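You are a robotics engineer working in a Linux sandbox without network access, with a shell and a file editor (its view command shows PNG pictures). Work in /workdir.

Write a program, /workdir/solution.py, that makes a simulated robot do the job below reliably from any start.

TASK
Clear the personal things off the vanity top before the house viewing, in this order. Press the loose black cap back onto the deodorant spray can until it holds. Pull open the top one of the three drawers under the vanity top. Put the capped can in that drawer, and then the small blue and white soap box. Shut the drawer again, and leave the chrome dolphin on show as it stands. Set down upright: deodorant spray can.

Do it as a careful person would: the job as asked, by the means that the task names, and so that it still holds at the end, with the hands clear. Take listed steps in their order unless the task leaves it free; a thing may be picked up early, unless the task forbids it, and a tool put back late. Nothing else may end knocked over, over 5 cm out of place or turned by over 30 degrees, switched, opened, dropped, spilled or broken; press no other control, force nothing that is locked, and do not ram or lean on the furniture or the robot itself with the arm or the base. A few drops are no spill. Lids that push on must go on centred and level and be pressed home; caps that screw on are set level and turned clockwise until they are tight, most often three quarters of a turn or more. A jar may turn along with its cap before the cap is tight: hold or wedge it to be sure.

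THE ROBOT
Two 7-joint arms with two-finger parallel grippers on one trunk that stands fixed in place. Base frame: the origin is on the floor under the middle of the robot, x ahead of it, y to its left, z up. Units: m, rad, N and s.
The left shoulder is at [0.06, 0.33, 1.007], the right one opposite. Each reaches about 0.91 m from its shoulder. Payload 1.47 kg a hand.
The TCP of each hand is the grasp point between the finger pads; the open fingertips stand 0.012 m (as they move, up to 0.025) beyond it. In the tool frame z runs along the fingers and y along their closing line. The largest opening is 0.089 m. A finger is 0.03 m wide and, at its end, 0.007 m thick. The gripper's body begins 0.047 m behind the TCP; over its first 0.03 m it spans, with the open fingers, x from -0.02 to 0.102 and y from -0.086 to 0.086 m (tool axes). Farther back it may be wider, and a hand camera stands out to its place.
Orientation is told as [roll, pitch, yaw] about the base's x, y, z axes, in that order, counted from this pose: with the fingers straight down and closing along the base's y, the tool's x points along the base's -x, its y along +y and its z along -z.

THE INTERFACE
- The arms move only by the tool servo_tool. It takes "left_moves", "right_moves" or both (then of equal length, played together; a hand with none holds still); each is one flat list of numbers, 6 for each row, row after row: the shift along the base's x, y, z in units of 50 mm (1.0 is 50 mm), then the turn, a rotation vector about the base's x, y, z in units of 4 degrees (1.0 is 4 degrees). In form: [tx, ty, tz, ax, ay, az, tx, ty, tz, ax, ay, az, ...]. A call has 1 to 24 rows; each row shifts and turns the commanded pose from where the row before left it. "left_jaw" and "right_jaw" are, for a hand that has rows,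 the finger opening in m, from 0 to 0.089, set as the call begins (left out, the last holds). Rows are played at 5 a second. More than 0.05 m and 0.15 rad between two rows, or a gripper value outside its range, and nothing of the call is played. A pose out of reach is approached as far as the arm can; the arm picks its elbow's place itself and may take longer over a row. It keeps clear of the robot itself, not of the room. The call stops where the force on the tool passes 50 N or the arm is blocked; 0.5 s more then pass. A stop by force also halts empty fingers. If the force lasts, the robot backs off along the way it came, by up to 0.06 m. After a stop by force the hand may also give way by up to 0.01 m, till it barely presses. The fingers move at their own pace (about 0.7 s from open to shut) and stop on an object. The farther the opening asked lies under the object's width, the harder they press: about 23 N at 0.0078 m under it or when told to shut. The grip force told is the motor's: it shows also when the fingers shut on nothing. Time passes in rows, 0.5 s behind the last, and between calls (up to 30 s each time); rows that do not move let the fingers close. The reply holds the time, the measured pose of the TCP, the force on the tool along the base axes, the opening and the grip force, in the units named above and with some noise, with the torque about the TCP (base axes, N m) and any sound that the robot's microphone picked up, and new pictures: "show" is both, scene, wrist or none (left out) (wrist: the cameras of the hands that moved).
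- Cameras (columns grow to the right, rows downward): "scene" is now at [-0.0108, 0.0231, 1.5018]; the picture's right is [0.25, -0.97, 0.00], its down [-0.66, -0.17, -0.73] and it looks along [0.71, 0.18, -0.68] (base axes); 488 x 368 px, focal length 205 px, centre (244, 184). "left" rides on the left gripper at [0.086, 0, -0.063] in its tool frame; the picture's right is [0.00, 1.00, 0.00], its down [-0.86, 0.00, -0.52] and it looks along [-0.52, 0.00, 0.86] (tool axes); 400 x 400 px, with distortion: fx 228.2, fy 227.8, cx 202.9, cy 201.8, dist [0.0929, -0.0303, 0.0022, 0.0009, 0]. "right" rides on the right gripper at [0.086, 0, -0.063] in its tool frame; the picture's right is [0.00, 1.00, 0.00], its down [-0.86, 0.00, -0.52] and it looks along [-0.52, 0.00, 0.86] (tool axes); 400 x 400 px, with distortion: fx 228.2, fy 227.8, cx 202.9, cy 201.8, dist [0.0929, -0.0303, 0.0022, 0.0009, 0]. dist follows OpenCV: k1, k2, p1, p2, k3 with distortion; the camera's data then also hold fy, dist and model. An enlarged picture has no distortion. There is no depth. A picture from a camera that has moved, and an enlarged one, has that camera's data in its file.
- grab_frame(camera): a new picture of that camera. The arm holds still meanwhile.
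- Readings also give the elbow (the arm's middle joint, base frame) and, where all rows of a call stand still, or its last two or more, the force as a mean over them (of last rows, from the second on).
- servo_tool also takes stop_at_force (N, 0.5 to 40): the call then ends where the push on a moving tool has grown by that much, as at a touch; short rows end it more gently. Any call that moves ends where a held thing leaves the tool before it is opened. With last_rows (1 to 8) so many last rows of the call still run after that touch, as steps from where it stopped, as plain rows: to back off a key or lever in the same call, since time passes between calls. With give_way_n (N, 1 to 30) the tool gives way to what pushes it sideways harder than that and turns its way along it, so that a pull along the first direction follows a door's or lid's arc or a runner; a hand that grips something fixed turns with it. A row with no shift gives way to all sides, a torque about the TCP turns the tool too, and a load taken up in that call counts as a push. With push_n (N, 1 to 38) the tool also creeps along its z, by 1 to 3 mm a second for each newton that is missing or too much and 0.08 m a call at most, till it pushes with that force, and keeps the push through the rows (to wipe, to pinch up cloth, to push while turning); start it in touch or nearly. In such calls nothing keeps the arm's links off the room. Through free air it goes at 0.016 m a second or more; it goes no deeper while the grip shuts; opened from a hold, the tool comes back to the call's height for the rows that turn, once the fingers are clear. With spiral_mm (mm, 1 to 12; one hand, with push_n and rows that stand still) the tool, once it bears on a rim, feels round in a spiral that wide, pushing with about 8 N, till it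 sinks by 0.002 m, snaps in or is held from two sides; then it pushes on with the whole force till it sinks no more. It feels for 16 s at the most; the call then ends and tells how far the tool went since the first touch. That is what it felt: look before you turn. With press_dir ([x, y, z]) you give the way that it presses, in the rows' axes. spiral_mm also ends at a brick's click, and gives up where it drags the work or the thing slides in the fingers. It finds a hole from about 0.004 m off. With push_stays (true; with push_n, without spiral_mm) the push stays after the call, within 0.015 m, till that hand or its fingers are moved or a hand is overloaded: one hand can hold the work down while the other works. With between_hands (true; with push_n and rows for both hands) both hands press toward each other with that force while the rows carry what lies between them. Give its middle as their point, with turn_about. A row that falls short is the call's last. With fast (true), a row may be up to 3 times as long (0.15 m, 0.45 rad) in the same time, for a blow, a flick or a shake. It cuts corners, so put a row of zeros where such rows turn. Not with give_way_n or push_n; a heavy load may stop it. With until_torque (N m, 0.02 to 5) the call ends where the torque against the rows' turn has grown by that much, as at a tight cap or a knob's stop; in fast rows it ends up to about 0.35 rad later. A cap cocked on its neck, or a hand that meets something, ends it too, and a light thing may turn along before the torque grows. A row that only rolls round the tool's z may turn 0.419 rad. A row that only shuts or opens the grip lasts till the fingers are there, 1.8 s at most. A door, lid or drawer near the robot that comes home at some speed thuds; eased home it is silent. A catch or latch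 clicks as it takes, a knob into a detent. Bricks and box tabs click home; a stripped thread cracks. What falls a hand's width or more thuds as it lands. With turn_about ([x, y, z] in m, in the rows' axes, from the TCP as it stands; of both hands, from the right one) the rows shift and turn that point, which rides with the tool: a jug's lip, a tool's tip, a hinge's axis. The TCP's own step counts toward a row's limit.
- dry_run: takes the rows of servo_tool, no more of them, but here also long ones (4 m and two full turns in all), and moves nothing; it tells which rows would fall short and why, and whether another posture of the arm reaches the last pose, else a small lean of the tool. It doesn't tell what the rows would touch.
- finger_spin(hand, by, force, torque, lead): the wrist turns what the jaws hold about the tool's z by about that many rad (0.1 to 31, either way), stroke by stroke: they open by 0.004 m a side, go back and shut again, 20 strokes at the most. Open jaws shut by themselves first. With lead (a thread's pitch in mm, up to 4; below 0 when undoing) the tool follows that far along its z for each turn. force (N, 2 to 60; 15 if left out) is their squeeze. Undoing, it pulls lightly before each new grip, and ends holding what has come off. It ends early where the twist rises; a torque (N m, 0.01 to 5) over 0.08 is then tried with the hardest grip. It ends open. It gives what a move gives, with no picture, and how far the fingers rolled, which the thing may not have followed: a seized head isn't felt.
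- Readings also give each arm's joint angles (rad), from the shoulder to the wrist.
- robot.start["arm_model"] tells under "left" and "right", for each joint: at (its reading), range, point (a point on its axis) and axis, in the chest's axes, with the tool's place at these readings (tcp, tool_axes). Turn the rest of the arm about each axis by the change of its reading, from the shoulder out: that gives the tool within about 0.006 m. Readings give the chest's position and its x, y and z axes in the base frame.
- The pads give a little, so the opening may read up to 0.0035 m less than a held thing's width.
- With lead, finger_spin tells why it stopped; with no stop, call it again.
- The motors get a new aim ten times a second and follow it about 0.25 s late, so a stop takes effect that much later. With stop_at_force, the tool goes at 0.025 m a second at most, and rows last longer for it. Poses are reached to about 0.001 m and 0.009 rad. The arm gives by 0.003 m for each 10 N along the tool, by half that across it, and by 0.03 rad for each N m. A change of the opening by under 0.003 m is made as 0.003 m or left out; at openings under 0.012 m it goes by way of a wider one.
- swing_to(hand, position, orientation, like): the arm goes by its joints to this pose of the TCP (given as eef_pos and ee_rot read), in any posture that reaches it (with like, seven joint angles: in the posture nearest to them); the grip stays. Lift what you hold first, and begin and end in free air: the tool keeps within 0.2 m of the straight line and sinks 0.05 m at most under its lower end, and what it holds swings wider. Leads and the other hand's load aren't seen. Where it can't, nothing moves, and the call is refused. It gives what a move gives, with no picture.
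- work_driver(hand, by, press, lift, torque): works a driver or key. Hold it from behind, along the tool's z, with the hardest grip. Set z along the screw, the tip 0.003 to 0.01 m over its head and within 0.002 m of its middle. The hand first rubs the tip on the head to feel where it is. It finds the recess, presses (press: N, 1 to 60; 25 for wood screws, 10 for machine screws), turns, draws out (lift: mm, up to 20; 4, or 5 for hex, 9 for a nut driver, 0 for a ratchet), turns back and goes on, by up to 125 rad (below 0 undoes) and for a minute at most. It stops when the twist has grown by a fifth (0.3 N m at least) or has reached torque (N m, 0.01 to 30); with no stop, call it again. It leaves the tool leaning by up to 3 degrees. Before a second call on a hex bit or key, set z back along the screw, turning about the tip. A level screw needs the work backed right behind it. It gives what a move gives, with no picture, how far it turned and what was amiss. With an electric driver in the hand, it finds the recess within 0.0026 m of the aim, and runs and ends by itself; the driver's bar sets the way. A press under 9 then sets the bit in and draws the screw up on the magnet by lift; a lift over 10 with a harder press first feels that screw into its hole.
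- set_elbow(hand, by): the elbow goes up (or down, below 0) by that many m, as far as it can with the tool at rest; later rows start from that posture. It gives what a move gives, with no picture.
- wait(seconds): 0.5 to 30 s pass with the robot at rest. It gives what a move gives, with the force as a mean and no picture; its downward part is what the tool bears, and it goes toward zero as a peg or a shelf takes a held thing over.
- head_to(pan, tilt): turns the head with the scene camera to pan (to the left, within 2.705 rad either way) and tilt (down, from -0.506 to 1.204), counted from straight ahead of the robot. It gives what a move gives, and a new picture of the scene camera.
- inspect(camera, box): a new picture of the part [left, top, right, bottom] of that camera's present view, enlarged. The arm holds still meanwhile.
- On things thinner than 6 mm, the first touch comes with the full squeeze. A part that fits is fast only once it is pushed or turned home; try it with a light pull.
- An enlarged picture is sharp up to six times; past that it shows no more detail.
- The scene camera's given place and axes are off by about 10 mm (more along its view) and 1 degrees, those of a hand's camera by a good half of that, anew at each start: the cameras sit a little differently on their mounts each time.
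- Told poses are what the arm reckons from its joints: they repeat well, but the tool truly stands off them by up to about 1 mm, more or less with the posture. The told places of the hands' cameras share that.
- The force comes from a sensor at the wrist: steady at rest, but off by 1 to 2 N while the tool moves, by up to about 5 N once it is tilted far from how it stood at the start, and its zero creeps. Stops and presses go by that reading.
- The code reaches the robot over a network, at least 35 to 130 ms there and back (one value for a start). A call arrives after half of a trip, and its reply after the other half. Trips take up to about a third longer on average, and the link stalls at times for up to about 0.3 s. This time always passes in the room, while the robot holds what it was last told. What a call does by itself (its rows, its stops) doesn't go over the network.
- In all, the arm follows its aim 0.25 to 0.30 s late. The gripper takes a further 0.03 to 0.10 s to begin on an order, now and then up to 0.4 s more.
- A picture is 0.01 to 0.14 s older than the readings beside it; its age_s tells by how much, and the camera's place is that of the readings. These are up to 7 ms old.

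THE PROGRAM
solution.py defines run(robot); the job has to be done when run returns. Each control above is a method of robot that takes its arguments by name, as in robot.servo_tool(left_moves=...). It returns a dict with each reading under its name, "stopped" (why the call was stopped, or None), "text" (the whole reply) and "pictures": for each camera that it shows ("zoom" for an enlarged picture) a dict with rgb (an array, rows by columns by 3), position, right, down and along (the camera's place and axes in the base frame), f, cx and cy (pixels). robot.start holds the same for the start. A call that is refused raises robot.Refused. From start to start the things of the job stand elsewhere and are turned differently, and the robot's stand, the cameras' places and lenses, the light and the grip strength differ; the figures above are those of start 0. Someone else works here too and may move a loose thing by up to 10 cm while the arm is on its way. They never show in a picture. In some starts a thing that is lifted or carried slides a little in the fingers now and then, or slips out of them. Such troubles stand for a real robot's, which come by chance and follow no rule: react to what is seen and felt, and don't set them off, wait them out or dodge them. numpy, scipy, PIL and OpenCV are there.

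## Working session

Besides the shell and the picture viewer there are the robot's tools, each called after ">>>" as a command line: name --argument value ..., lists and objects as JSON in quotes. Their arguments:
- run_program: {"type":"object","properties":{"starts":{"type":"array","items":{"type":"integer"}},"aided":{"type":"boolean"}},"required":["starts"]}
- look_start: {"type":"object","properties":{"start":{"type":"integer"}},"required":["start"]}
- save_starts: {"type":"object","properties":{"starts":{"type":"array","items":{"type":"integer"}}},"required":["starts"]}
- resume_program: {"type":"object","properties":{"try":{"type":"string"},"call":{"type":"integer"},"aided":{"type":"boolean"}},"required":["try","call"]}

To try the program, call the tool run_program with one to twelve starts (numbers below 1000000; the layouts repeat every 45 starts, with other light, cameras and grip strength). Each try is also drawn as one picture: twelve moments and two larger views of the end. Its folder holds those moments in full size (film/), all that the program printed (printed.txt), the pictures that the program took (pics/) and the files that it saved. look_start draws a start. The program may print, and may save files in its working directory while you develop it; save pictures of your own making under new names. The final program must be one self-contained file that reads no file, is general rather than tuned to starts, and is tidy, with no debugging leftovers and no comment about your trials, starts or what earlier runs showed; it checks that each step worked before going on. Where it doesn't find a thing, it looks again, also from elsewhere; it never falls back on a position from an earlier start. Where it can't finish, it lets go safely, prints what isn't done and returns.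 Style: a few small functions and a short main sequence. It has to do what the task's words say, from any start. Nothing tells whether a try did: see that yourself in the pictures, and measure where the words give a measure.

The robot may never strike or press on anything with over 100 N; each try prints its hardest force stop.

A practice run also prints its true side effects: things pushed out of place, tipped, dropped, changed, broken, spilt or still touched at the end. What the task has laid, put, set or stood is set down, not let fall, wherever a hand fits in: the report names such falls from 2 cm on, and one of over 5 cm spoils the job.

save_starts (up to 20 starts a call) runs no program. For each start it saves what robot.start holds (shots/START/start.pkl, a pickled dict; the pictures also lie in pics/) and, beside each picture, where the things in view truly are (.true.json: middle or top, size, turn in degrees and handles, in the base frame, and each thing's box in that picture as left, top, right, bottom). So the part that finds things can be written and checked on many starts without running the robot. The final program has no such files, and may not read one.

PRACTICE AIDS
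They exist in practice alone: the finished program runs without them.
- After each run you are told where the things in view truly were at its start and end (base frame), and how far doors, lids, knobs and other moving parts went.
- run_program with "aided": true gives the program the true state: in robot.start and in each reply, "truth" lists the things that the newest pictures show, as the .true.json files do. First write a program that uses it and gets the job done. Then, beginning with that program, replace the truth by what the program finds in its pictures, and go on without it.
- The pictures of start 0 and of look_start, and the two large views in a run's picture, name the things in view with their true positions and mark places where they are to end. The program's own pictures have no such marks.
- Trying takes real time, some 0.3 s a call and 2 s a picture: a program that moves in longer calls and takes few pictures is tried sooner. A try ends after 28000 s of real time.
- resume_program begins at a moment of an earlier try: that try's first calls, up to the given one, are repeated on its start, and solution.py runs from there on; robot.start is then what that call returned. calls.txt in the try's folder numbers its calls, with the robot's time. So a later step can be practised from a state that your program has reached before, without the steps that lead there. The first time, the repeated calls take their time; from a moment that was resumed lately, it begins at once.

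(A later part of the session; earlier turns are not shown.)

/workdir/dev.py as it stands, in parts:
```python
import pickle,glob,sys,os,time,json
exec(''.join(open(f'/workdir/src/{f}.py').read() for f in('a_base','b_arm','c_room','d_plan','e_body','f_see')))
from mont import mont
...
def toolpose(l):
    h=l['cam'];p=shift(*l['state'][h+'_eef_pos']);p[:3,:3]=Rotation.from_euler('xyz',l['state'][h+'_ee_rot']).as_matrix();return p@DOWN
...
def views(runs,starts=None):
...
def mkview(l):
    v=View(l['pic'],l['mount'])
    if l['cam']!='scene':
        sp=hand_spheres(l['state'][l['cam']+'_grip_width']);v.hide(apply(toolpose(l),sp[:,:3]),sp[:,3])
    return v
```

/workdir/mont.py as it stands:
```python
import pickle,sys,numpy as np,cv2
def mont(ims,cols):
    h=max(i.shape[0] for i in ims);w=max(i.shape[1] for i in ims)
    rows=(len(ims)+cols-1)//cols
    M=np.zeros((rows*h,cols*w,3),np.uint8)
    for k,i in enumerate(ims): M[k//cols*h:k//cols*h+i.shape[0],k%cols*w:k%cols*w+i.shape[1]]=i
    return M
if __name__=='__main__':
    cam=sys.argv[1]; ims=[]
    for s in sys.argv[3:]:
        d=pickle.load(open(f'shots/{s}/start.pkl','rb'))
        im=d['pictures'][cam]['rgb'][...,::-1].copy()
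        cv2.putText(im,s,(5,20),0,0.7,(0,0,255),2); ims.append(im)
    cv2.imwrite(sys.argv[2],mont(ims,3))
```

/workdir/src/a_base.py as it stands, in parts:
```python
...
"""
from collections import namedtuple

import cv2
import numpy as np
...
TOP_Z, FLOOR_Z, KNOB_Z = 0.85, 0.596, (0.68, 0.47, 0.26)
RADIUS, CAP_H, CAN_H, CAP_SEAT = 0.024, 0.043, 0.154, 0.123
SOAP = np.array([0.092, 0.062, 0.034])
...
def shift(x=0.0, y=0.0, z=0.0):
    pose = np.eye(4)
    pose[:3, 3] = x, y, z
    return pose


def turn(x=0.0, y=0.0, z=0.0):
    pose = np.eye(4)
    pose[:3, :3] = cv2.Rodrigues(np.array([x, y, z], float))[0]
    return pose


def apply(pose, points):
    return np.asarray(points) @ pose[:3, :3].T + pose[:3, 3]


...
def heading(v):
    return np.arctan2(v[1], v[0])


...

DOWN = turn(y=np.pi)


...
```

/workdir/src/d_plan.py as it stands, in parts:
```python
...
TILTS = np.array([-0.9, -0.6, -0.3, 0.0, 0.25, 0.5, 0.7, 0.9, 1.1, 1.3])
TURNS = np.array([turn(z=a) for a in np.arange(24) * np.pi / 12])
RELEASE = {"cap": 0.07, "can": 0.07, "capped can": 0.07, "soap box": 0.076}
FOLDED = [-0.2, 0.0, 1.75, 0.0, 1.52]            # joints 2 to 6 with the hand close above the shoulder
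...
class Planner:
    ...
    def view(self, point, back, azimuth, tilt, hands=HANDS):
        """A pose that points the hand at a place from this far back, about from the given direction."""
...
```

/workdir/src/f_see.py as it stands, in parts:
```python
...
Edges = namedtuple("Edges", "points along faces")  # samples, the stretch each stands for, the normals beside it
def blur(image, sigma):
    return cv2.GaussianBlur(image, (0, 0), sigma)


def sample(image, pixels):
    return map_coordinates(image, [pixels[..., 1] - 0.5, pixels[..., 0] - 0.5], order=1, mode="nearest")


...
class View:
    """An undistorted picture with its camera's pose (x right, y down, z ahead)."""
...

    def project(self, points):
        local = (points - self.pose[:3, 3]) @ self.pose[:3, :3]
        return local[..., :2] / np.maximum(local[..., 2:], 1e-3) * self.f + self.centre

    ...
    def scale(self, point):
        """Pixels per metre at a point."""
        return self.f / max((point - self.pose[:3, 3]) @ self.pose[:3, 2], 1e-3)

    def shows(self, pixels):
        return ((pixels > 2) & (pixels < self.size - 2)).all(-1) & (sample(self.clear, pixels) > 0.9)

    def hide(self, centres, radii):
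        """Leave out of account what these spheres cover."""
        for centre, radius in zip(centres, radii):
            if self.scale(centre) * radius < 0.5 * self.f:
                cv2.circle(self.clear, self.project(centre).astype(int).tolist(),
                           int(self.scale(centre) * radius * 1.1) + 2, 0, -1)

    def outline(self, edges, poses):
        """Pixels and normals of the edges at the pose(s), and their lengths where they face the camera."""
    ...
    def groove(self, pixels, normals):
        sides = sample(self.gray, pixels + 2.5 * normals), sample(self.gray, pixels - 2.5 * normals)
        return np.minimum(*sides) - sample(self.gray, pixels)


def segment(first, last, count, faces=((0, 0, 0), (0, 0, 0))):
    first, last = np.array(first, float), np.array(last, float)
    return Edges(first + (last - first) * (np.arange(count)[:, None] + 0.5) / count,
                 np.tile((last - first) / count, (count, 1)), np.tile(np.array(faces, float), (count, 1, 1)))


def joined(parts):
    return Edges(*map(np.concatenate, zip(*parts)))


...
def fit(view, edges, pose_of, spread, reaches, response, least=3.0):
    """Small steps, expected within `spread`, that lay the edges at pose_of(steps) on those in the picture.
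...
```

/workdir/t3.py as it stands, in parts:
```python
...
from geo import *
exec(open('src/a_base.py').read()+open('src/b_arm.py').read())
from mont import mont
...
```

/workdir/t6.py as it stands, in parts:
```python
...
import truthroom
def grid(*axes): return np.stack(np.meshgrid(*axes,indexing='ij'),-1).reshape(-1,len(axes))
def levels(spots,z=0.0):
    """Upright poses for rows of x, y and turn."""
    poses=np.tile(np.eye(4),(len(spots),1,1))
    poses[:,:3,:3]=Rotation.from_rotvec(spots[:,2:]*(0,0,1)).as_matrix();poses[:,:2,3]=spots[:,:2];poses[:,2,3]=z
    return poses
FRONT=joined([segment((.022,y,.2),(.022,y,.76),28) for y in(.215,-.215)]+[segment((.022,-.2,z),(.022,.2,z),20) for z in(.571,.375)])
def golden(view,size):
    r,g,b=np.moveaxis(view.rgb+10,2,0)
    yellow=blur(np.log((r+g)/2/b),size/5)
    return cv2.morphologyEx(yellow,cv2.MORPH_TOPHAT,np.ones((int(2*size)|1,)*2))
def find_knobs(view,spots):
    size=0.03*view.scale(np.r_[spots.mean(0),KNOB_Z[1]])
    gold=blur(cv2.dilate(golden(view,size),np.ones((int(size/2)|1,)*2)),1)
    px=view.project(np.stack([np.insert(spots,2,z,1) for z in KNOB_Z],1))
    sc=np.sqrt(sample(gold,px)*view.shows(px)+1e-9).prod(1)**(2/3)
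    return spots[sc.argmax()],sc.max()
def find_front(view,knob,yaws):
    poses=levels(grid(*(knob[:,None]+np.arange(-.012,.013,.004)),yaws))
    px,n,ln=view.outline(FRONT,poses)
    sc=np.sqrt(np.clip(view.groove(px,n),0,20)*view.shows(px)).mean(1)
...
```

View /workdir/v/a.png

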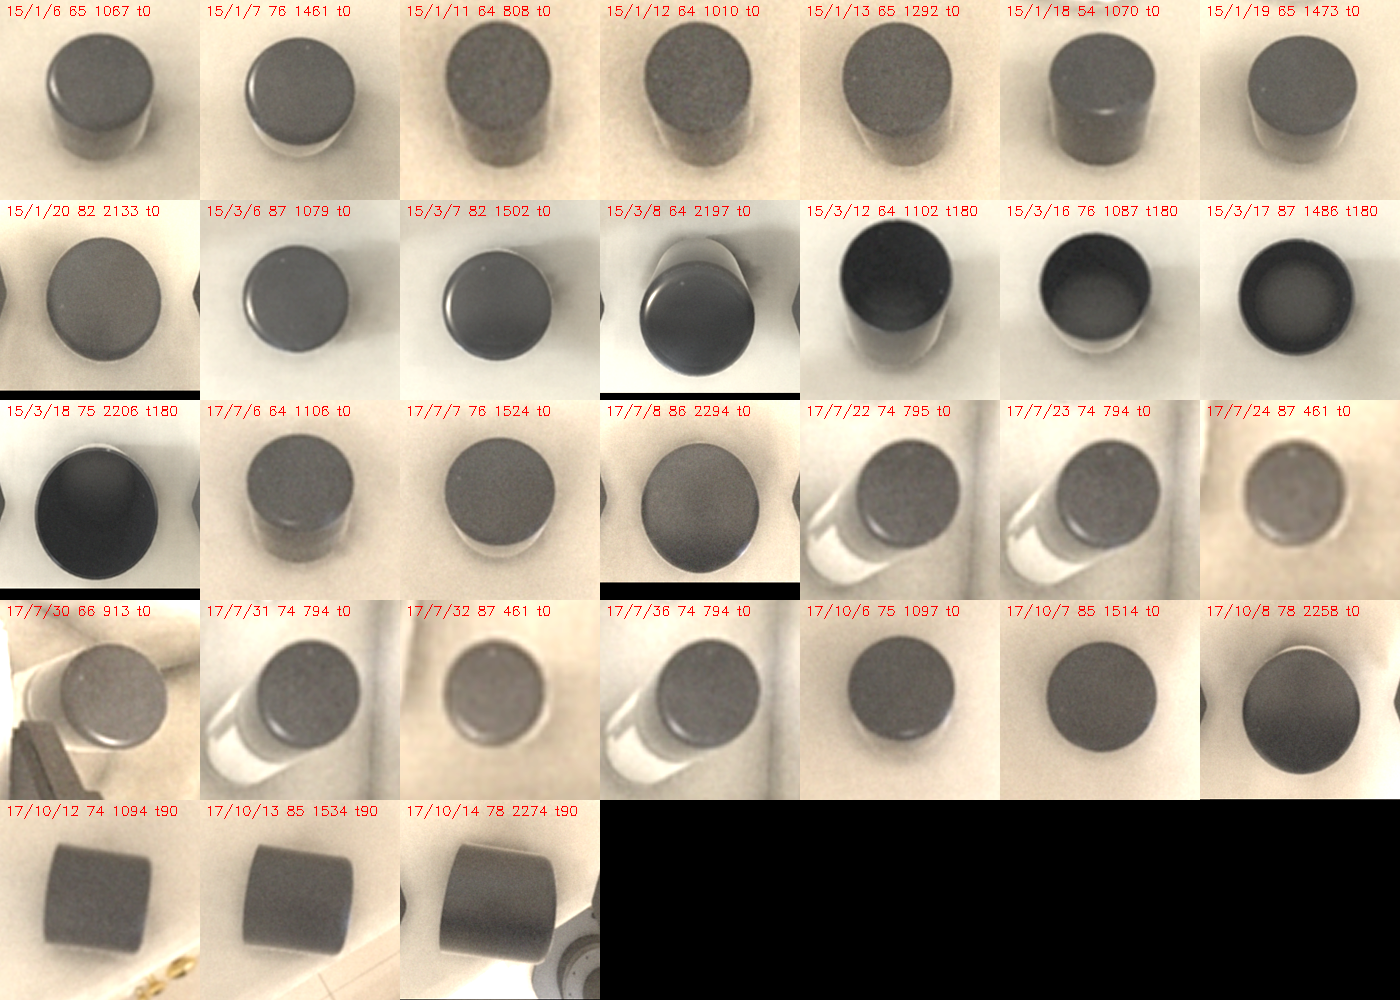

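```bash
cd /workdir && export OMP_NUM_THREADS=1 OPENBLAS_NUM_THREADS=1 && python - <<'E'
import re
s=open('src/a_base.py').read()
s=s.replace('''DOWN = turn(y=np.pi)
''','''def grid(*axes):
    return np.stack(np.meshgrid(*axes, indexing="ij"), -1).reshape(-1, len(axes))


def spins(angles):
    poses = np.tile(np.eye(4), (len(angles), 1, 1))
    poses[:, :3, :3] = Rotation.from_rotvec(np.outer(angles, (0, 0, 1))).as_matrix()
    return poses


def spread_over(places, poses):
    """Each of the poses, shifted to each of the places."""
    poses = np.tile(poses, (len(places), 1, 1, 1))
    poses[..., :3, 3] += places[:, None]
    return poses.reshape(-1, 4, 4)


DOWN = turn(y=np.pi)
TURNS = spins(np.arange(24) * np.pi / 12)
''')
open('src/a_base.py','w').write(s)
s=open('src/d_plan.py').read()
s=s.replace('TURNS = np.array([turn(z=a) for a in np.arange(24) * np.pi / 12])\n','')
open('src/d_plan.py','w').write(s)
s=open('src/f_see.py').read()
s=s.replace('''    def project(self, points):''','''    def shrunk(self, point, scale):
        """A copy with at most this many pixels per metre at the point."""
        small, factor = copy(self), min(scale / self.scale(point), 1.0)
        small.rgb, small.gray, small.clear = (
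            cv2.resize(image, None, fx=factor, fy=factor, interpolation=cv2.INTER_AREA)
            for image in (self.rgb, self.gray, self.clear))
        small.f, small.centre, small.size = self.f * factor, self.centre * factor, self.size * factor
        return small

    def project(self, points):''')
open('src/f_see.py','w').write(s)
s=open('src/a_base.py').read()
s=s.replace('from collections import namedtuple\n','from collections import namedtuple\nfrom copy import copy\n')
open('src/a_base.py','w').write(s)
s=open('dev.py').read()
s=s.replace("'f_see')","'f_see','f_find')")
open('dev.py','w').write(s)
E
cat > src/f_find.py <<'E'


# ---------------------------------------------------------------- finding the vanity

GAPS = joined([segment((0.022, y, 0.2), (0.022, y, 0.76), 28) for y in (0.215, -0.215)] +
              [segment((0.022, -0.2, z), (0.022, 0.2, z), 20) for z in (0.571, 0.375)])


def golden(view, size):
    """How much yellower than their surroundings spots of this many pixels are."""
    red, green, blue = np.moveaxis(view.rgb + 10, 2, 0)
    yellow = blur(np.log((red + green) / 2 / blue), size / 5)
    return cv2.morphologyEx(yellow, cv2.MORPH_TOPHAT, np.ones((int(2 * size) | 1,) * 2))


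def find_vanity(view, places, headings):
    """The vanity's pose, from three brass knobs over one of the places and the gaps round the drawers."""
    size = 0.03 * view.scale(places.mean(0) + (0, 0, KNOB_Z[1]))
    gold = blur(cv2.dilate(golden(view, size), np.ones((int(size / 2) | 1,) * 2)), 1)
    pixels = view.project(places[:, None] + np.outer(KNOB_Z, (0, 0, 1)))
    knobs = np.cbrt((sample(gold, pixels) * view.shows(pixels)).prod(1))
    near = np.arange(-0.012, 0.013, 0.004)
    poses = spread_over(places[knobs.argmax()] + grid(near, near, [0]), spins(headings))
    pixels, normals, _ = view.outline(GAPS, poses)
    guess = poses[np.sqrt(np.clip(view.groove(pixels, normals), 0, 20) * view.shows(pixels)).sum(1).argmax()]
    pose, match = fit_level(view, GAPS, guess, 0.02, 0.05, view.groove, (4, 2))
    return pose if knobs.max() > 0.12 and match > 0.45 else None


# ---------------------------------------------------------------- finding things

def ring(radius, z, end):
    """A rim: it shows where its side faces the camera, or its end does (upper 1, lower -1, none 0)."""
    out, along = TURNS[:, :3, 0], TURNS[:, :3, 1]
    faces = np.stack([out, np.tile((0, 0, end), (len(out), 1)) if end else out], 1)
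    return Edges(radius * out + (0, 0, z), radius * along * np.pi / 12, faces)


def box_edges(half):
    parts = []
    for a, b, along in (np.roll(np.eye(3), k, 0) for k in range(3)):
        for i, j in grid((-1, 1), (-1, 1)):
            middle, run = (i * a + j * b) * half + (0, 0, SOAP[2] / 2), along * (half - 0.005)
            parts.append(segment(middle - run, middle + run, int(along @ half / 0.005), (i * a, j * b)))
    return parts


def shape(name, distance_from_axis):
    """A thing's edges in its own frame; a round one as they show from the side of its x axis."""
    if name == "soap box":
        stripe = segment((-0.04, -0.003, SOAP[2]), (0.04, -0.003, SOAP[2]), 10, [(0, 0, 1)] * 2)
        return joined(box_edges(SOAP / 2 - (0.0015, 0.001, 0.001)) + [stripe])
    top = 0.112 if name == "can" else SIZES[name][2] - 0.001
    x, y = RADIUS * turn(z=np.arccos(RADIUS / max(distance_from_axis, RADIUS)))[:2, 0]
    parts = [segment((x, side, 0.002), (x, side, top), int(top / 0.007)) for side in (y, -y)]
    if name == "can":
        parts += [ring(0.0233, top, 0), ring(0.013, 0.142, 1), ring(0.0085, 0.148, 1)]
    else:
        parts += [ring(RADIUS - 0.0005, top, 1)]
    return joined(parts + [ring(RADIUS - 0.0005, 0.001, -1)])


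def face_camera(view, name, poses):
    """The poses, those of a round thing spun toward the camera, and the thing's edges."""
    eyes = np.einsum("ni,nij->nj", view.pose[:3, 3] - poses[:, :3, 3], poses[:, :3, :3])
    edges = shape(name, np.median(np.hypot(eyes[:, 0], eyes[:, 1])))
    return poses @ spins(heading(eyes.T)) if name in ROUND else poses, edges


def resting(name, tip):
    """The pose of a thing that rests on the level at the origin, tipped by this turn."""
    size = np.array(SIZES[name])
    return shift(z=np.abs(tip[2, :3]) @ size / 2) @ tip @ shift(z=-size[2] / 2)


def stances(name):
    """The ways in which a thing can rest: upright first, then tipped."""
    turns = spins(np.arange(40) * np.pi / 20)
    if name in ROUND:
        return [np.eye(4)[None], turns @ resting(name, turn(y=np.pi / 2))]
    return [turns] + [turns[:20] @ resting(name, tip) for tip in (turn(x=np.pi), turn(x=np.pi / 2), turn(y=np.pi / 2))]


class Clues:
    """Coarse maps of a picture: which way its edges run, and where it is dark or blue against the ground."""

    def __init__(self, view, ground):
        self.view = view = view.shrunk(ground.mean(0), 600)
        pixels = view.project(ground)
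        colour = np.percentile([sample(plane, pixels[view.shows(pixels)]) for plane in np.moveaxis(view.rgb, 2, 0)], 65, 1)
        tone = np.log((view.rgb + 10) / (colour + 10))
        dy, dx = np.gradient(tone, axis=(0, 1))
        xx, yy, xy = (blur((a * b).mean(2), 0.8) for a, b in ((dx, dx), (dy, dy), (dx, dy)))
        self.cos, self.sin = (part / (xx + yy + 0.03 ** 2) for part in (xx - yy, 2 * xy))
        self.busy = blur((xx + yy) / (xx + yy + 0.04 ** 2), 4)
        self.shade = view.gray / colour.mean()
        self.dark = blur(np.clip((0.7 - self.shade) / 0.2, 0, 1), 2)
        self.blue = blur(np.clip((tone[..., 2] - tone[..., 0] - 0.2) / 0.4, 0, 1), 2)

    def at(self, image, poses, points):
        return sample(image, self.view.project(np.array(points) @ poses[:, :3, :3].transpose(0, 2, 1) + poses[:, None, :3, 3]))

    def colours(self, name, poses):
        """How well the colours fit a thing at each pose, from 0 to 1."""
        if name == "soap box":
            return np.clip(self.at(self.blue, poses, grid((-0.03, 0, 0.03), (-0.018, 0, 0.018), [0.028])).mean(1) / 0.4, 0, 1)
        top = SIZES[name][2]
        black = self.at(self.dark, poses, [(0, 0, top - 0.008)])[:, 0]
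        if name == "cap":
            return black
        label = np.clip(self.at(self.busy, poses, [(0, 0, 0.03), (0, 0, 0.06), (0, 0, 0.09)]).max(1) / 0.3, 0, 1)
        return black if name == "capped can" else label * np.clip(2 - 2 * black, 0, 1)

    def outlines(self, name, poses):
        """How well the picture's edges follow the thing's at each pose, from 0 to 1."""
        poses, edges = face_camera(self.view, name, poses)
        pixels, normals, lengths = self.view.outline(edges, poses)
        x, y = np.moveaxis(normals, -1, 0)
        follow = sample(self.cos, pixels) * (x * x - y * y) + sample(self.sin, pixels) * 2 * x * y
        shown = lengths * self.view.shows(pixels)
        return (follow * shown).sum(1) / np.maximum(shown.sum(1), 0.7 * lengths.sum(1))

    def best(self, name, places, stance):
        """The score and the pose of the best match for a thing in one stance at one of the places."""
        rough = self.colours(name, spread_over(places, stance[::5])).reshape(len(places), -1).max(1)
        places = places[(rough > 0.4 * rough.max()) & (rough > 0.1)]
        if not len(places):
            return 0.0, np.eye(4)
        poses = spread_over(places, stance)
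        colours = self.colours(name, poses)
        keep = np.argsort(-colours)[:40000]
        poses, colours = poses[keep], colours[keep]
        scores = colours * np.concatenate([self.outlines(name, part) for part in np.array_split(poses, len(poses) // 2000 + 1)])
        return scores.max(), poses[scores.argmax()]
E
cat >> src/f_see.py <<'E'


def fit_level(view, edges, guess, shift_by, turn_by, response, reaches):
    """The guessed pose, slid and turned on its level to fit the picture, and the share of edges that match."""
    def pose_of(step):
        return shift(*guess[:3, 3] + (*step[:2], 0)) @ turn(z=step[2]) @ shift(*-guess[:3, 3]) @ guess

    step, misses, lengths = fit(view, edges, pose_of, np.array([shift_by, shift_by, turn_by]), reaches, response, 2.0)
    return pose_of(step), (misses < max(reaches[-1] / 2, 1.5)) @ lengths / (lengths.sum() + 1e-9)
E
cat > ev1.py <<'E'
from dev import *
NAMES={'lid':'cap','deodorant can':'can','soap box':'soap box'}
def truths(l):
    T={}
    for n,t in l['T'].items():
        if n in NAMES: T[NAMES[n]]=(np.array(t['centre']),t['tilt'],t['yaw'])
    if 'can' in T and ('capped can' in l['things'] or 'cap' in T and np.linalg.norm(T['cap'][0]-T['can'][0]-(0,0,.0675))<.005):
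        c=T.pop('can');T.pop('cap',None);T['capped can']=(c[0]+(0,0,.006),)+c[1:]
    if 'cap' not in T and 'capped can' not in T and l['name'][:6]=='survey' and int(l['id'].split('/')[2])<6: T['cap']=(apply(l['vanity'],(.148,-.21,.8715)),0,0)
    return T
def mid(n,P): return apply(P,(0,0,SIZES[n][2]/2))
if __name__=='__main__':
  for l in views([16,17],[int(a) for a in sys.argv[1:]] or None):
    if l['name']!='surveyz' or int(l['id'].split('/')[2])>17: continue
    v=mkview(l);T=truths(l);t=time.time()
    places=apply(l['vanity'],grid(np.arange(.02,.42,.004),np.arange(-.56,.27,.004),[TOP_Z]))
    C=Clues(v,places);out=l['id']
    for n in('cap','can','capped can','soap box'):
        R=[C.best(n,places,s) for s in stances(n)[:1]];sc,P=R[0]
        vis=n in T and v.shows(v.project(T[n][0]))
        e=np.linalg.norm(mid(n,P)-T[n][0])*1e3 if n in T else -1
        out+=f" | {n[:4]} {sc:.2f} "+(f'{e:3.0f}' if vis else ' --')
    print(out,f'{time.time()-t:.1f}s',flush=True)
E
python ev1.py 0 1 2 5 8
```

```text
Traceback (most recent call last):
  File "/workdir/ev1.py", line 20, in <module>
    vis=n in T and v.shows(v.project(T[n][0]))
                   ~~~~~~~^^^^^^^^^^^^^^^^^^^^
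  File "<string>", line 684, in shows
  File "<string>", line 642, in sample
RuntimeError: input and output rank must be > 0
```

```bash
cd /workdir && export OMP_NUM_THREADS=1 OPENBLAS_NUM_THREADS=1 && sed -i 's/v.shows(v.project(T\[n\]\[0\]))/v.shows(v.project(T[n][0][None]))[0]/' ev1.py && python ev1.py 0 1 2 5 8
```

```text
16/0/4 | cap 0.84   4 | can 0.60   4 | capp 0.23  -- | soap 0.00  -- 0.9s
16/0/5 | cap 0.55  -- | can 0.60   1 | capp 0.20  -- | soap 0.66   1 1.8s
16/1/4 | cap 0.68   2 | can 0.74   4 | capp 0.28  -- | soap 0.00  -- 0.7s
16/1/5 | cap 0.40  -- | can 0.75   4 | capp 0.19  -- | soap 0.61   4 1.7s
16/2/4 | cap 0.82   4 | can 0.59  11 | capp 0.22  -- | soap 0.00  -- 1.0s
16/2/5 | cap 0.68   4 | can 0.22  -- | capp 0.22  -- | soap 0.69   7 1.7s
16/5/4 | cap 0.85   4 | can 0.71   1 | capp 0.25  -- | soap 0.00  -- 0.9s
16/5/5 | cap 0.56  -- | can 0.72   1 | capp 0.22  -- | soap 0.72   0 2.0s
16/8/4 | cap 0.82   2 | can 0.68   4 | capp 0.22  -- | soap 0.00  -- 1.1s
16/8/5 | cap 0.59  -- | can 0.19  -- | capp 0.20  -- | soap 0.57   2 1.8s
17/0/4 | cap 0.84   4 | can 0.61   4 | capp 0.22  -- | soap 0.00  -- 0.9s
17/0/5 | cap 0.56  -- | can 0.60   1 | capp 0.21  -- | soap 0.66   1 1.8s
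17/0/12 | cap 0.37  -- | can 0.40  -- | capp 0.69   8 | soap 0.00  -- 0.8s
17/0/13 | cap 0.37  -- | can 0.40  -- | capp 0.69   8 | soap 0.67   3 1.7s
17/0/16 | cap 0.38  -- | can 0.40  -- | capp 0.68   4 | soap 0.00  -- 0.8s
17/0/17 | cap 0.38  -- | can 0.40  -- | capp 0.70   4 | soap 0.65   1 1.5s
17/2/4 | cap 0.81   4 | can 0.60  11 | capp 0.21  -- | soap 0.00  -- 1.0s
17/2/5 | cap 0.69   4 | can 0.23  -- | capp 0.24  -- | soap 0.69   7 1.6s
17/2/12 | cap 0.42  -- | can 0.40  -- | capp 0.71   6 | soap 0.00  -- 1.0s
17/2/13 | cap 0.31  -- | can 0.16  -- | capp 0.12  -- | soap 0.69   7 1.3s
17/2/16 | cap 0.42  -- | can 0.41  -- | capp 0.71   6 | soap 0.00  -- 1.1s
17/2/17 | cap 0.31  -- | can 0.17  -- | capp 0.12  -- | soap 0.70   7 1.4s
17/5/4 | cap 0.82   4 | can 0.68   1 | capp 0.25  -- | soap 0.00  -- 1.0s
17/5/5 | cap 0.65  -- | can 0.69   1 | capp 0.21  -- | soap 0.72   0 2.1s
17/5/12 | cap 0.58  -- | can 0.45  -- | capp 0.80   4 | soap 0.00  -- 1.1s
17/5/13 | cap 0.59  -- | can 0.47  -- | capp 0.80   4 | soap 0.74   0 1.6s
17/5/16 | cap 0.59  -- | can 0.47  -- | capp 0.78   4 | soap 0.00  -- 1.0s
17/5/17 | cap 0.59  -- | can 0.46  -- | capp 0.78   4 | soap 0.74   0 1.6s
17/8/4 | cap 0.78   2 | can 0.64   4 | capp 0.22  -- | soap 0.00  -- 1.0s
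17/8/5 | cap 0.62   4 | can 0.21  -- | capp 0.22  -- | soap 0.59   2 1.6s
17/8/12 | cap 0.41  -- | can 0.37  -- | capp 0.65   2 | soap 0.00  -- 1.2s
17/8/13 | cap 0.22  -- | can 0.17  -- | capp 0.05  -- | soap 0.58   2 1.4s
17/8/16 | cap 0.41  -- | can 0.37  -- | capp 0.66   4 | soap 0.00  -- 1.0s
17/8/17 | cap 0.23  -- | can 0.17  -- | capp 0.04  -- | soap 0.59   2 1.4s
```

```bash
cd /workdir && export OMP_NUM_THREADS=1 OPENBLAS_NUM_THREADS=1 && cat >> src/f_find.py <<'E'


def refine(view, name, pose):
    """The pose of a resting thing, fitted to the picture's edges, and the share of them that match."""
    spun, edges = face_camera(view, name, pose[None])
    view = view.shrunk(pose[:3, 3], 1500)
    reach = 0.005 * view.scale(pose[:3, 3])
    fitted, match = fit_level(view, edges, spun[0], 0.005, 1e-4 if name in ROUND and abs(pose[2, 2]) > 0.9 else 0.1,
                              view.step, (reach + 1, reach / 2 + 1, reach / 4 + 1))
    return fitted @ np.linalg.inv(spun[0]) @ pose, match
E
cat > ev2.py <<'E'
from ev1 import *
rng=np.random.default_rng(0)
for l in views([17,15],[int(a) for a in sys.argv[1:]] or None):
    if l['name'][:5]!='track': continue
    n=l['name'][6:];T=truths(l)
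    if n not in T: continue
    c,tilt,yaw=T[n]
    if c[2]>.95 and n=='cap': continue
    v=mkview(l);t=time.time()
    if n=='can':
        h=[m for m in views([int(l['id'].split('/')[0])],[int(l['id'].split('/')[1])]) if m['name']=='held cap'][0]['hold'];v.hide([apply(toolpose(l)@np.linalg.inv(h),(0,0,.03))],[.027])
    a=np.arange(-.1,.1,.004);places=np.r_[c[:2]+rng.uniform(-.02,.02,2),TOP_Z]+grid(a,a,[0])
    C=Clues(v,places);R=[C.best(n,places,s) for s in stances(n)]
    k=int(np.argmax([r[0] for r in R]));P,match=refine(v,n,R[k][1]);e=(mid(n,P)-c)*1e3
    ex=''
    if n=='soap box': ex=f'yaw {(np.degrees(heading(P[:3,0]))-yaw+180)%360-180:.0f}'
    if n=='cap' and k==0: ex=f"shade {np.median(C.at(C.shade,P[None],ring(.015,CAP_H,1).points)):.2f}"
    print(l['id'],n,tilt,f'{v.scale(c):.0f}',' '.join(f'{r[0]:.2f}' for r in R),f'e {e[0]:.1f} {e[1]:.1f} m {match:.2f}',ex,f'{time.time()-t:.1f}s',flush=True)
E
python ev2.py
```

```text
17/0/6 cap 0 1082 0.83 0.59 e -1.0 -0.7 m 0.51 shade 0.33 0.7s
17/0/7 cap 0 1496 0.84 0.60 e -0.2 -0.1 m 0.40 shade 0.34 1.1s
17/0/8 cap 0 2183 0.67 0.62 e 2.4 1.4 m 0.68 shade 0.30 1.1s
17/0/10 can 0 918 0.76 0.39 e -0.3 -0.2 m 0.94  2.5s
17/0/18 capped can 0 913 0.67 0.19 e -0.6 0.0 m 0.55  1.7s
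17/0/19 capped can 0 1185 0.54 0.24 e 1.2 -0.7 m 0.47  1.6s
17/0/20 capped can 0 1586 0.38 0.39 e -50.1 -64.5 m 0.55  1.7s
17/0/27 soap box 0 979 0.65 0.65 0.39 0.38 e -1.8 -1.6 m 1.00 yaw -1 2.2s
17/0/32 soap box 0 982 0.65 0.62 0.37 0.43 e -2.1 -1.9 m 1.00 yaw -0 2.1s
17/0/37 soap box 0 983 0.67 0.67 0.42 0.43 e -2.2 -1.1 m 1.00 yaw -0 2.0s
17/0/42 soap box 0 986 0.66 0.67 0.43 0.40 e -1.9 -1.3 m 1.00 yaw 0 2.0s
17/0/47 soap box 0 985 0.67 0.64 0.39 0.45 e -2.1 -1.0 m 1.00 yaw -0 2.1s
17/2/6 cap 0 1047 0.85 0.59 e 0.9 -0.2 m 0.54 shade 0.33 0.6s
17/2/7 cap 0 1423 0.89 0.61 e 1.0 -1.2 m 0.30 shade 0.32 0.8s
17/2/8 cap 0 2063 0.77 0.62 e 1.7 -2.9 m 0.71 shade 0.32 1.0s
17/2/10 can 0 944 0.68 0.27 e 0.6 -0.3 m 0.91  2.3s
17/2/18 capped can 0 889 0.71 0.22 e 0.3 2.0 m 0.60  1.6s
17/2/19 capped can 0 1142 0.53 0.17 e -0.5 -0.6 m 0.45  1.5s
17/2/20 capped can 0 1521 0.57 0.32 e -1.4 0.1 m 0.37  1.5s
17/2/27 soap box 0 1068 0.76 0.83 0.48 0.44 e 0.6 -1.7 m 1.00 yaw 180 1.7s
17/2/32 soap box 0 1154 0.72 0.72 0.44 0.55 e 0.1 -0.3 m 1.00 yaw 1 1.9s
17/2/33 soap box 0 1630 0.68 0.70 0.42 0.64 e 0.7 -0.1 m 0.92 yaw -180 1.6s
17/2/34 soap box 0 2527 0.44 0.45 0.49 0.17 e 10.8 8.4 m 0.61 yaw -14 2.7s
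17/2/40 soap box 15 481 0.00 0.00 0.00 0.00 e -508.9 -40.4 m 0.47 yaw -119 0.1s
17/5/6 cap 0 1106 0.83 0.65 e 1.1 -0.6 m 0.47 shade 0.35 0.5s
17/5/7 cap 0 1528 0.82 0.62 e 0.6 0.1 m 0.32 shade 0.35 0.6s
17/5/8 cap 0 2279 0.69 0.55 e 0.4 0.0 m 0.44 shade 0.65 1.0s
17/5/10 can 0 1597 0.60 0.30 e 2.8 -0.6 m 0.75  2.5s
17/5/18 capped can 0 963 0.61 0.19 e -0.5 -0.7 m 0.49  1.7s
17/5/19 capped can 0 1284 0.36 0.22 e 1.7 -0.7 m 0.48  1.7s
17/5/20 capped can 0 1761 0.57 0.35 e -0.3 1.7 m 0.52  1.7s
17/5/27 soap box 0 1157 0.71 0.70 0.45 0.57 e -0.4 -0.3 m 1.00 yaw 0 2.0s
17/5/28 soap box 0 1637 0.70 0.68 0.35 0.53 e -0.1 0.1 m 0.86 yaw 1 2.1s
17/5/29 soap box 0 2530 0.52 0.53 0.53 0.19 e -0.2 -0.2 m 0.89 yaw 0 2.3s
17/5/35 soap box 0 544 0.00 0.00 0.00 0.00 e -438.8 -22.8 m 0.41 yaw -105 0.1s
17/7/6 cap 0 1106 0.73 0.58 e -0.5 -0.1 m 0.45 shade 0.36 0.5s
17/7/7 cap 0 1524 0.80 0.62 e 0.5 -0.1 m 0.40 shade 0.35 0.9s
17/7/8 cap 0 2294 0.67 0.67 e 1.3 0.6 m 0.61  1.1s
17/7/10 can 0 933 0.80 0.31 e 0.0 -0.2 m 0.91  2.2s
17/7/18 capped can 0 929 0.62 0.21 e 0.5 -0.7 m 0.55  1.6s
17/7/19 capped can 0 1215 0.40 0.18 e -1.1 -2.4 m 0.41  1.7s
17/7/20 capped can 0 1646 0.43 0.30 e -0.1 -3.6 m 0.50  1.7s
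17/7/27 soap box 0 1107 0.68 0.69 0.49 0.59 e 0.1 -0.2 m 0.94 yaw -1 1.9s
17/7/28 soap box 0 1516 0.68 0.68 0.43 0.51 e 0.2 -0.5 m 1.00 yaw -1 2.0s
17/7/29 soap box 0 2234 0.60 0.57 0.50 0.31 e 0.6 -0.6 m 0.87 yaw 0 3.1sTraceback (most recent call last):
  File "/workdir/ev2.py", line 13, in <module>
    C=Clues(v,places);R=[C.best(n,places,s) for s in stances(n)]
  File "<string>", line 876, in __init__
    return _quantile_unchecked(
        a, q, axis, out, overwrite_input, method, keepdims, weights)
    return _ureduce(a,
                    func=_quantile_ureduce_func,
    ...<5 lines>...
                    overwrite_input=overwrite_input,
                    method=method)
    r = func(a, **kwargs)
    result = _quantile(arr,
                       quantiles=q,
    ...<2 lines>...
                       out=out,
                       weights=wgt)
    slices_having_nans = np.isnan(arr[-1, ...])
                                  ~~~^^^^^^^^^
IndexError: index -1 is out of bounds for axis 0 with size 0
```

```bash
cd /workdir && export OMP_NUM_THREADS=1 OPENBLAS_NUM_THREADS=1 && cat > t9.py <<'E'
from ev1 import *
R=np.arange(.018,.028,.0002);Z=np.arange(.034,.05,.0005)
def ringmap(v,foot,R,Z):
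    e=v.pose[:3,3]-foot;a0=heading(e);a=a0+np.arange(36)*np.pi/18
    g=np.log(v.gray+10)
    def P(r): return v.project(foot+np.stack(np.broadcast_arrays(r[None,:,None]*np.cos(a),r[None,:,None]*np.sin(a),Z[:,None,None]),-1))
    return sample(g,P(R+.0003))-sample(g,P(R-.0003))
for l in views([17,15]):
    if l['name'] not in('track cap','track capped can'): continue
    n=l['name'][6:];T=truths(l)
    if n not in T or T[n][1]>3: continue
    c=T[n][0];foot=c+(0,0,SIZES[n][2]/2-CAP_H);v=View(l['pic'],l['mount'])
    m=ringmap(v,foot,R,np.array([.042]))[0];r=R[m.argmax(0)];a=np.arange(36)*np.pi/18
    co=np.linalg.lstsq(np.c_[np.ones(36),np.cos(a),np.sin(a)],r,rcond=None)[0]*1e3
    e=v.pose[:3,3]-foot-(0,0,.042)
    print(l['id'],n[:4],f'{np.degrees(np.arctan2(e[2],np.hypot(*e[:2]))):.0f} {np.linalg.norm(e):.2f}',co.round(1),end=' | ')
E
python t9.py
```

```text
17/0/6 cap 59 0.21 [21.6  1.6  0.3] | 17/0/7 cap 70 0.14 [21.8  1.5 -0.2] | 17/0/8 cap 88 0.10 [21.5  0.   0.2] | 17/0/18 capp 69 0.18 [21.6  1.4  0.1] | 17/0/19 capp 80 0.12 [21.6  0.6 -0.2] | 17/0/20 capp 77 0.08 [21.2  1.2  0.2] | 17/2/6 cap 72 0.21 [21.8 -0.3 -0.1] | 17/2/7 cap 82 0.15 [21.7 -0.2  0.1] | 17/2/8 cap 79 0.10 [21.4  0.7  0.4] | 17/2/18 capp 82 0.19 [21.5 -0.3  0. ] | 17/2/19 capp 84 0.13 [21.4  0.4  0.1] | 17/2/20 capp 62 0.08 [21.   2.1 -0. ] | 17/5/6 cap 48 0.20 [22.1 -0.3 -0.2] | 17/5/7 cap 36 0.14 [22.3  0.5 -0.5] | 17/5/8 cap 15 0.10 [22.5  0.9 -0.2] | 17/5/18 capp 82 0.17 [21.5  0.6  0.3] | 17/5/19 capp 85 0.10 [21.5 -0.  -0.4] | 17/5/20 capp 55 0.06 [22.4  0.   0.1] | 17/7/6 cap 62 0.20 [21.6  0.9  0.3] | 17/7/7 cap 73 0.14 [21.8  0.8 -0. ] | 17/7/8 cap 85 0.09 [21.4  0.8 -0. ] | 17/7/18 capp 72 0.18 [21.7  0.9  0.2] | 17/7/19 capp 85 0.12 [21.4 -0.4  0.3] | 17/7/20 capp 68 0.08 [22.9 -0.8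  0.1] | 17/8/6 cap 48 0.20 [21.9  0.   0.3] | 17/8/7 cap 59 0.14 [21.6  0.2 -0. ] | 17/8/8 cap 78 0.09 [21.5 -0.7  0.2] | 17/8/18 capp 59 0.18 [21.9  2.7  0.4] | 17/8/19 capp 72 0.12 [21.5  1.4  0.3] | 17/8/20 capp 82 0.08 [21.5  0.1 -0.2] | 17/10/6 cap 73 0.20 [21.8  0.8  0.9] | 17/10/7 cap 84 0.14 [21.5  0.4  1.1] | 17/10/8 cap 75 0.09 [21.2  1.4 -0.8] | 15/1/6 cap 63 0.21 [21.9  1.3  0.1] | 15/1/7 cap 74 0.15 [21.6  0.8 -0. ] | 15/1/18 cap 51 0.21 [21.8  1.4  0.4] | 15/1/19 cap 62 0.15 [21.8  1.5  0.7] | 15/1/20 cap 81 0.10 [21.5 -0.3  0.7] | 15/1/26 cap 29 0.33 [18.  0. -0.] | 15/3/6 cap 87 0.20 [21.2  0.9 -0.8] | 15/3/7 cap 81 0.14 [21.1  0.3  0.6] | 15/3/8 cap 59 0.10 [20.8  2.8  0.7] | 15/4/6 cap 73 0.20 [21.9  1.8 -0.1] | 15/4/7 cap 85 0.14 [21.7  0.4  0. ] | 15/4/8 cap 75 0.10 [21.5  1.1  0.1] | 
```

```bash
cd /workdir && export OMP_NUM_THREADS=1 OPENBLAS_NUM_THREADS=1 && python - <<'E'
s=open('src/f_find.py').read()
s=s.replace('''    top = 0.112 if name == "can" else SIZES[name][2] - 0.001
    x, y = RADIUS * turn(z=np.arccos(RADIUS / max(distance_from_axis, RADIUS)))[:2, 0]''','''    top = 0.112 if name == "can" else SIZES[name][2] - 0.0025
    x, y = 0.023 * turn(z=np.arccos(RADIUS / max(distance_from_axis, RADIUS)))[:2, 0]''')
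s=s.replace("parts += [ring(RADIUS - 0.0005, top, 1)]","parts += [ring(0.0217, top, 1)] * 2")
s=s.replace("ring(RADIUS - 0.0005, 0.001, -1)","ring(0.0233, 0.001, -1)")
s=s.replace("view.groove, (4, 2))","view.groove, (4, 2), 2.0)").replace("reach / 4 + 1))","reach / 4 + 1), 6.0)")
open('src/f_find.py','w').write(s)
s=open('src/f_see.py').read()
s=s.replace("turn_by, response, reaches):","turn_by, response, reaches, least):").replace("reaches, response, 2.0)","reaches, response, least)")
open('src/f_see.py','w').write(s)
s=open('ev2.py').read()
s=s.replace("np.arange(-.1,.1,.004)","np.arange(-.05,.05,.003)").replace("    v=mkview(l);t=time.time()\n","    v=mkview(l);t=time.time()\n    if not v.shows(v.project(c[None]))[0] and v.scale(c)<1000: continue\n")
s=s.replace("k=int(np.argmax([r[0] for r in R]))","k=int(tilt==90)").replace("    if n not in T: continue","    if n not in T or n=='soap box' and l['id'][:4]=='17/0': continue")
open('ev2.py','w').write(s)
E
python ev2.py
```

```text
17/0/6 cap 0 1082 0.85 0.66 e -0.7 -0.2 m 0.80 shade 0.37 0.9s
17/0/7 cap 0 1496 0.92 0.68 e -0.9 -0.0 m 0.86 shade 0.38 0.9s
17/0/8 cap 0 2183 0.84 0.66 e 0.1 0.0 m 0.95 shade 0.34 1.1s
17/0/10 can 0 918 0.76 0.38 e -0.3 -0.2 m 0.96  2.2s
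17/0/18 capped can 0 913 0.89 0.25 e -0.5 -0.3 m 0.95  1.8s
17/0/19 capped can 0 1185 0.95 0.21 e -0.6 -0.2 m 0.99  2.0s
17/0/20 capped can 0 1586 0.15 0.21 e -2.5 -2.9 m 0.21  1.8s
17/2/6 cap 0 1047 0.87 0.65 e 0.7 -0.5 m 0.86 shade 0.40 1.0s
17/2/7 cap 0 1423 0.96 0.66 e 0.2 -0.2 m 1.00 shade 0.37 0.8s
17/2/8 cap 0 2063 0.90 0.70 e 0.5 -0.2 m 0.99 shade 0.40 1.3s
17/2/10 can 0 944 0.67 0.30 e 0.5 -0.2 m 0.92  2.3s
17/2/18 capped can 0 889 0.94 0.28 e -0.0 1.1 m 1.00  1.5s
17/2/19 capped can 0 1142 0.84 0.18 e 0.1 0.4 m 0.96  1.5s
17/2/20 capped can 0 1521 0.84 0.23 e 0.8 1.1 m 0.95  2.0s
17/2/27 soap box 0 1068 0.76 0.84 0.48 0.46 e 0.6 -1.6 m 0.98 yaw -0 2.4s
17/2/32 soap box 0 1154 0.70 0.70 0.50 0.59 e 0.1 -0.3 m 1.00 yaw 1 2.3s
17/2/33 soap box 0 1630 0.61 0.60 0.45 0.65 e 0.1 3.1 m 0.45 yaw -174 2.2s
17/2/34 soap box 0 2527 0.48 0.41 0.53 0.21 e 5.6 5.6 m 0.48 yaw -178 2.6s
17/2/40 soap box 15 481 0.00 0.00 0.00 0.00 e -509.0 -44.8 m 0.16 yaw -118 0.1s
17/5/6 cap 0 1106 0.83 0.71 e 1.6 -1.0 m 0.82 shade 0.38 0.9s
17/5/7 cap 0 1528 0.81 0.70 e 1.4 -0.4 m 0.74 shade 0.38 1.1s
17/5/8 cap 0 2279 0.65 0.62 e 1.7 -0.5 m 0.71 shade 0.73 1.3s
17/5/10 can 0 1597 0.68 0.29 e 2.8 -0.6 m 0.78  2.3s
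17/5/18 capped can 0 963 0.97 0.24 e -0.5 0.4 m 1.00  1.7s
17/5/19 capped can 0 1284 0.01 0.00 e -68.5 44.8 m 0.26  0.1s
17/5/20 capped can 0 1761 0.73 0.25 e -0.1 -1.8 m 0.62  2.0s
17/5/27 soap box 0 1157 0.72 0.72 0.46 0.60 e -0.4 -0.3 m 1.00 yaw 0 2.4s
17/5/28 soap box 0 1637 0.70 0.69 0.36 0.64 e -0.1 0.1 m 0.86 yaw 1 2.4s
17/5/29 soap box 0 2530 0.52 0.53 0.51 0.24 e 6.0 2.0 m 0.49 yaw -180 2.0sTraceback (most recent call last):
  File "/workdir/ev2.py", line 14, in <module>
    C=Clues(v,places);R=[C.best(n,places,s) for s in stances(n)]
  File "<string>", line 876, in __init__
    return _quantile_unchecked(
        a, q, axis, out, overwrite_input, method, keepdims, weights)
    return _ureduce(a,
                    func=_quantile_ureduce_func,
    ...<5 lines>...
                    overwrite_input=overwrite_input,
                    method=method)
    r = func(a, **kwargs)
    result = _quantile(arr,
                       quantiles=q,
    ...<2 lines>...
                       out=out,
                       weights=wgt)
    slices_having_nans = np.isnan(arr[-1, ...])
                                  ~~~^^^^^^^^^
IndexError: index -1 is out of bounds for axis 0 with size 0
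```

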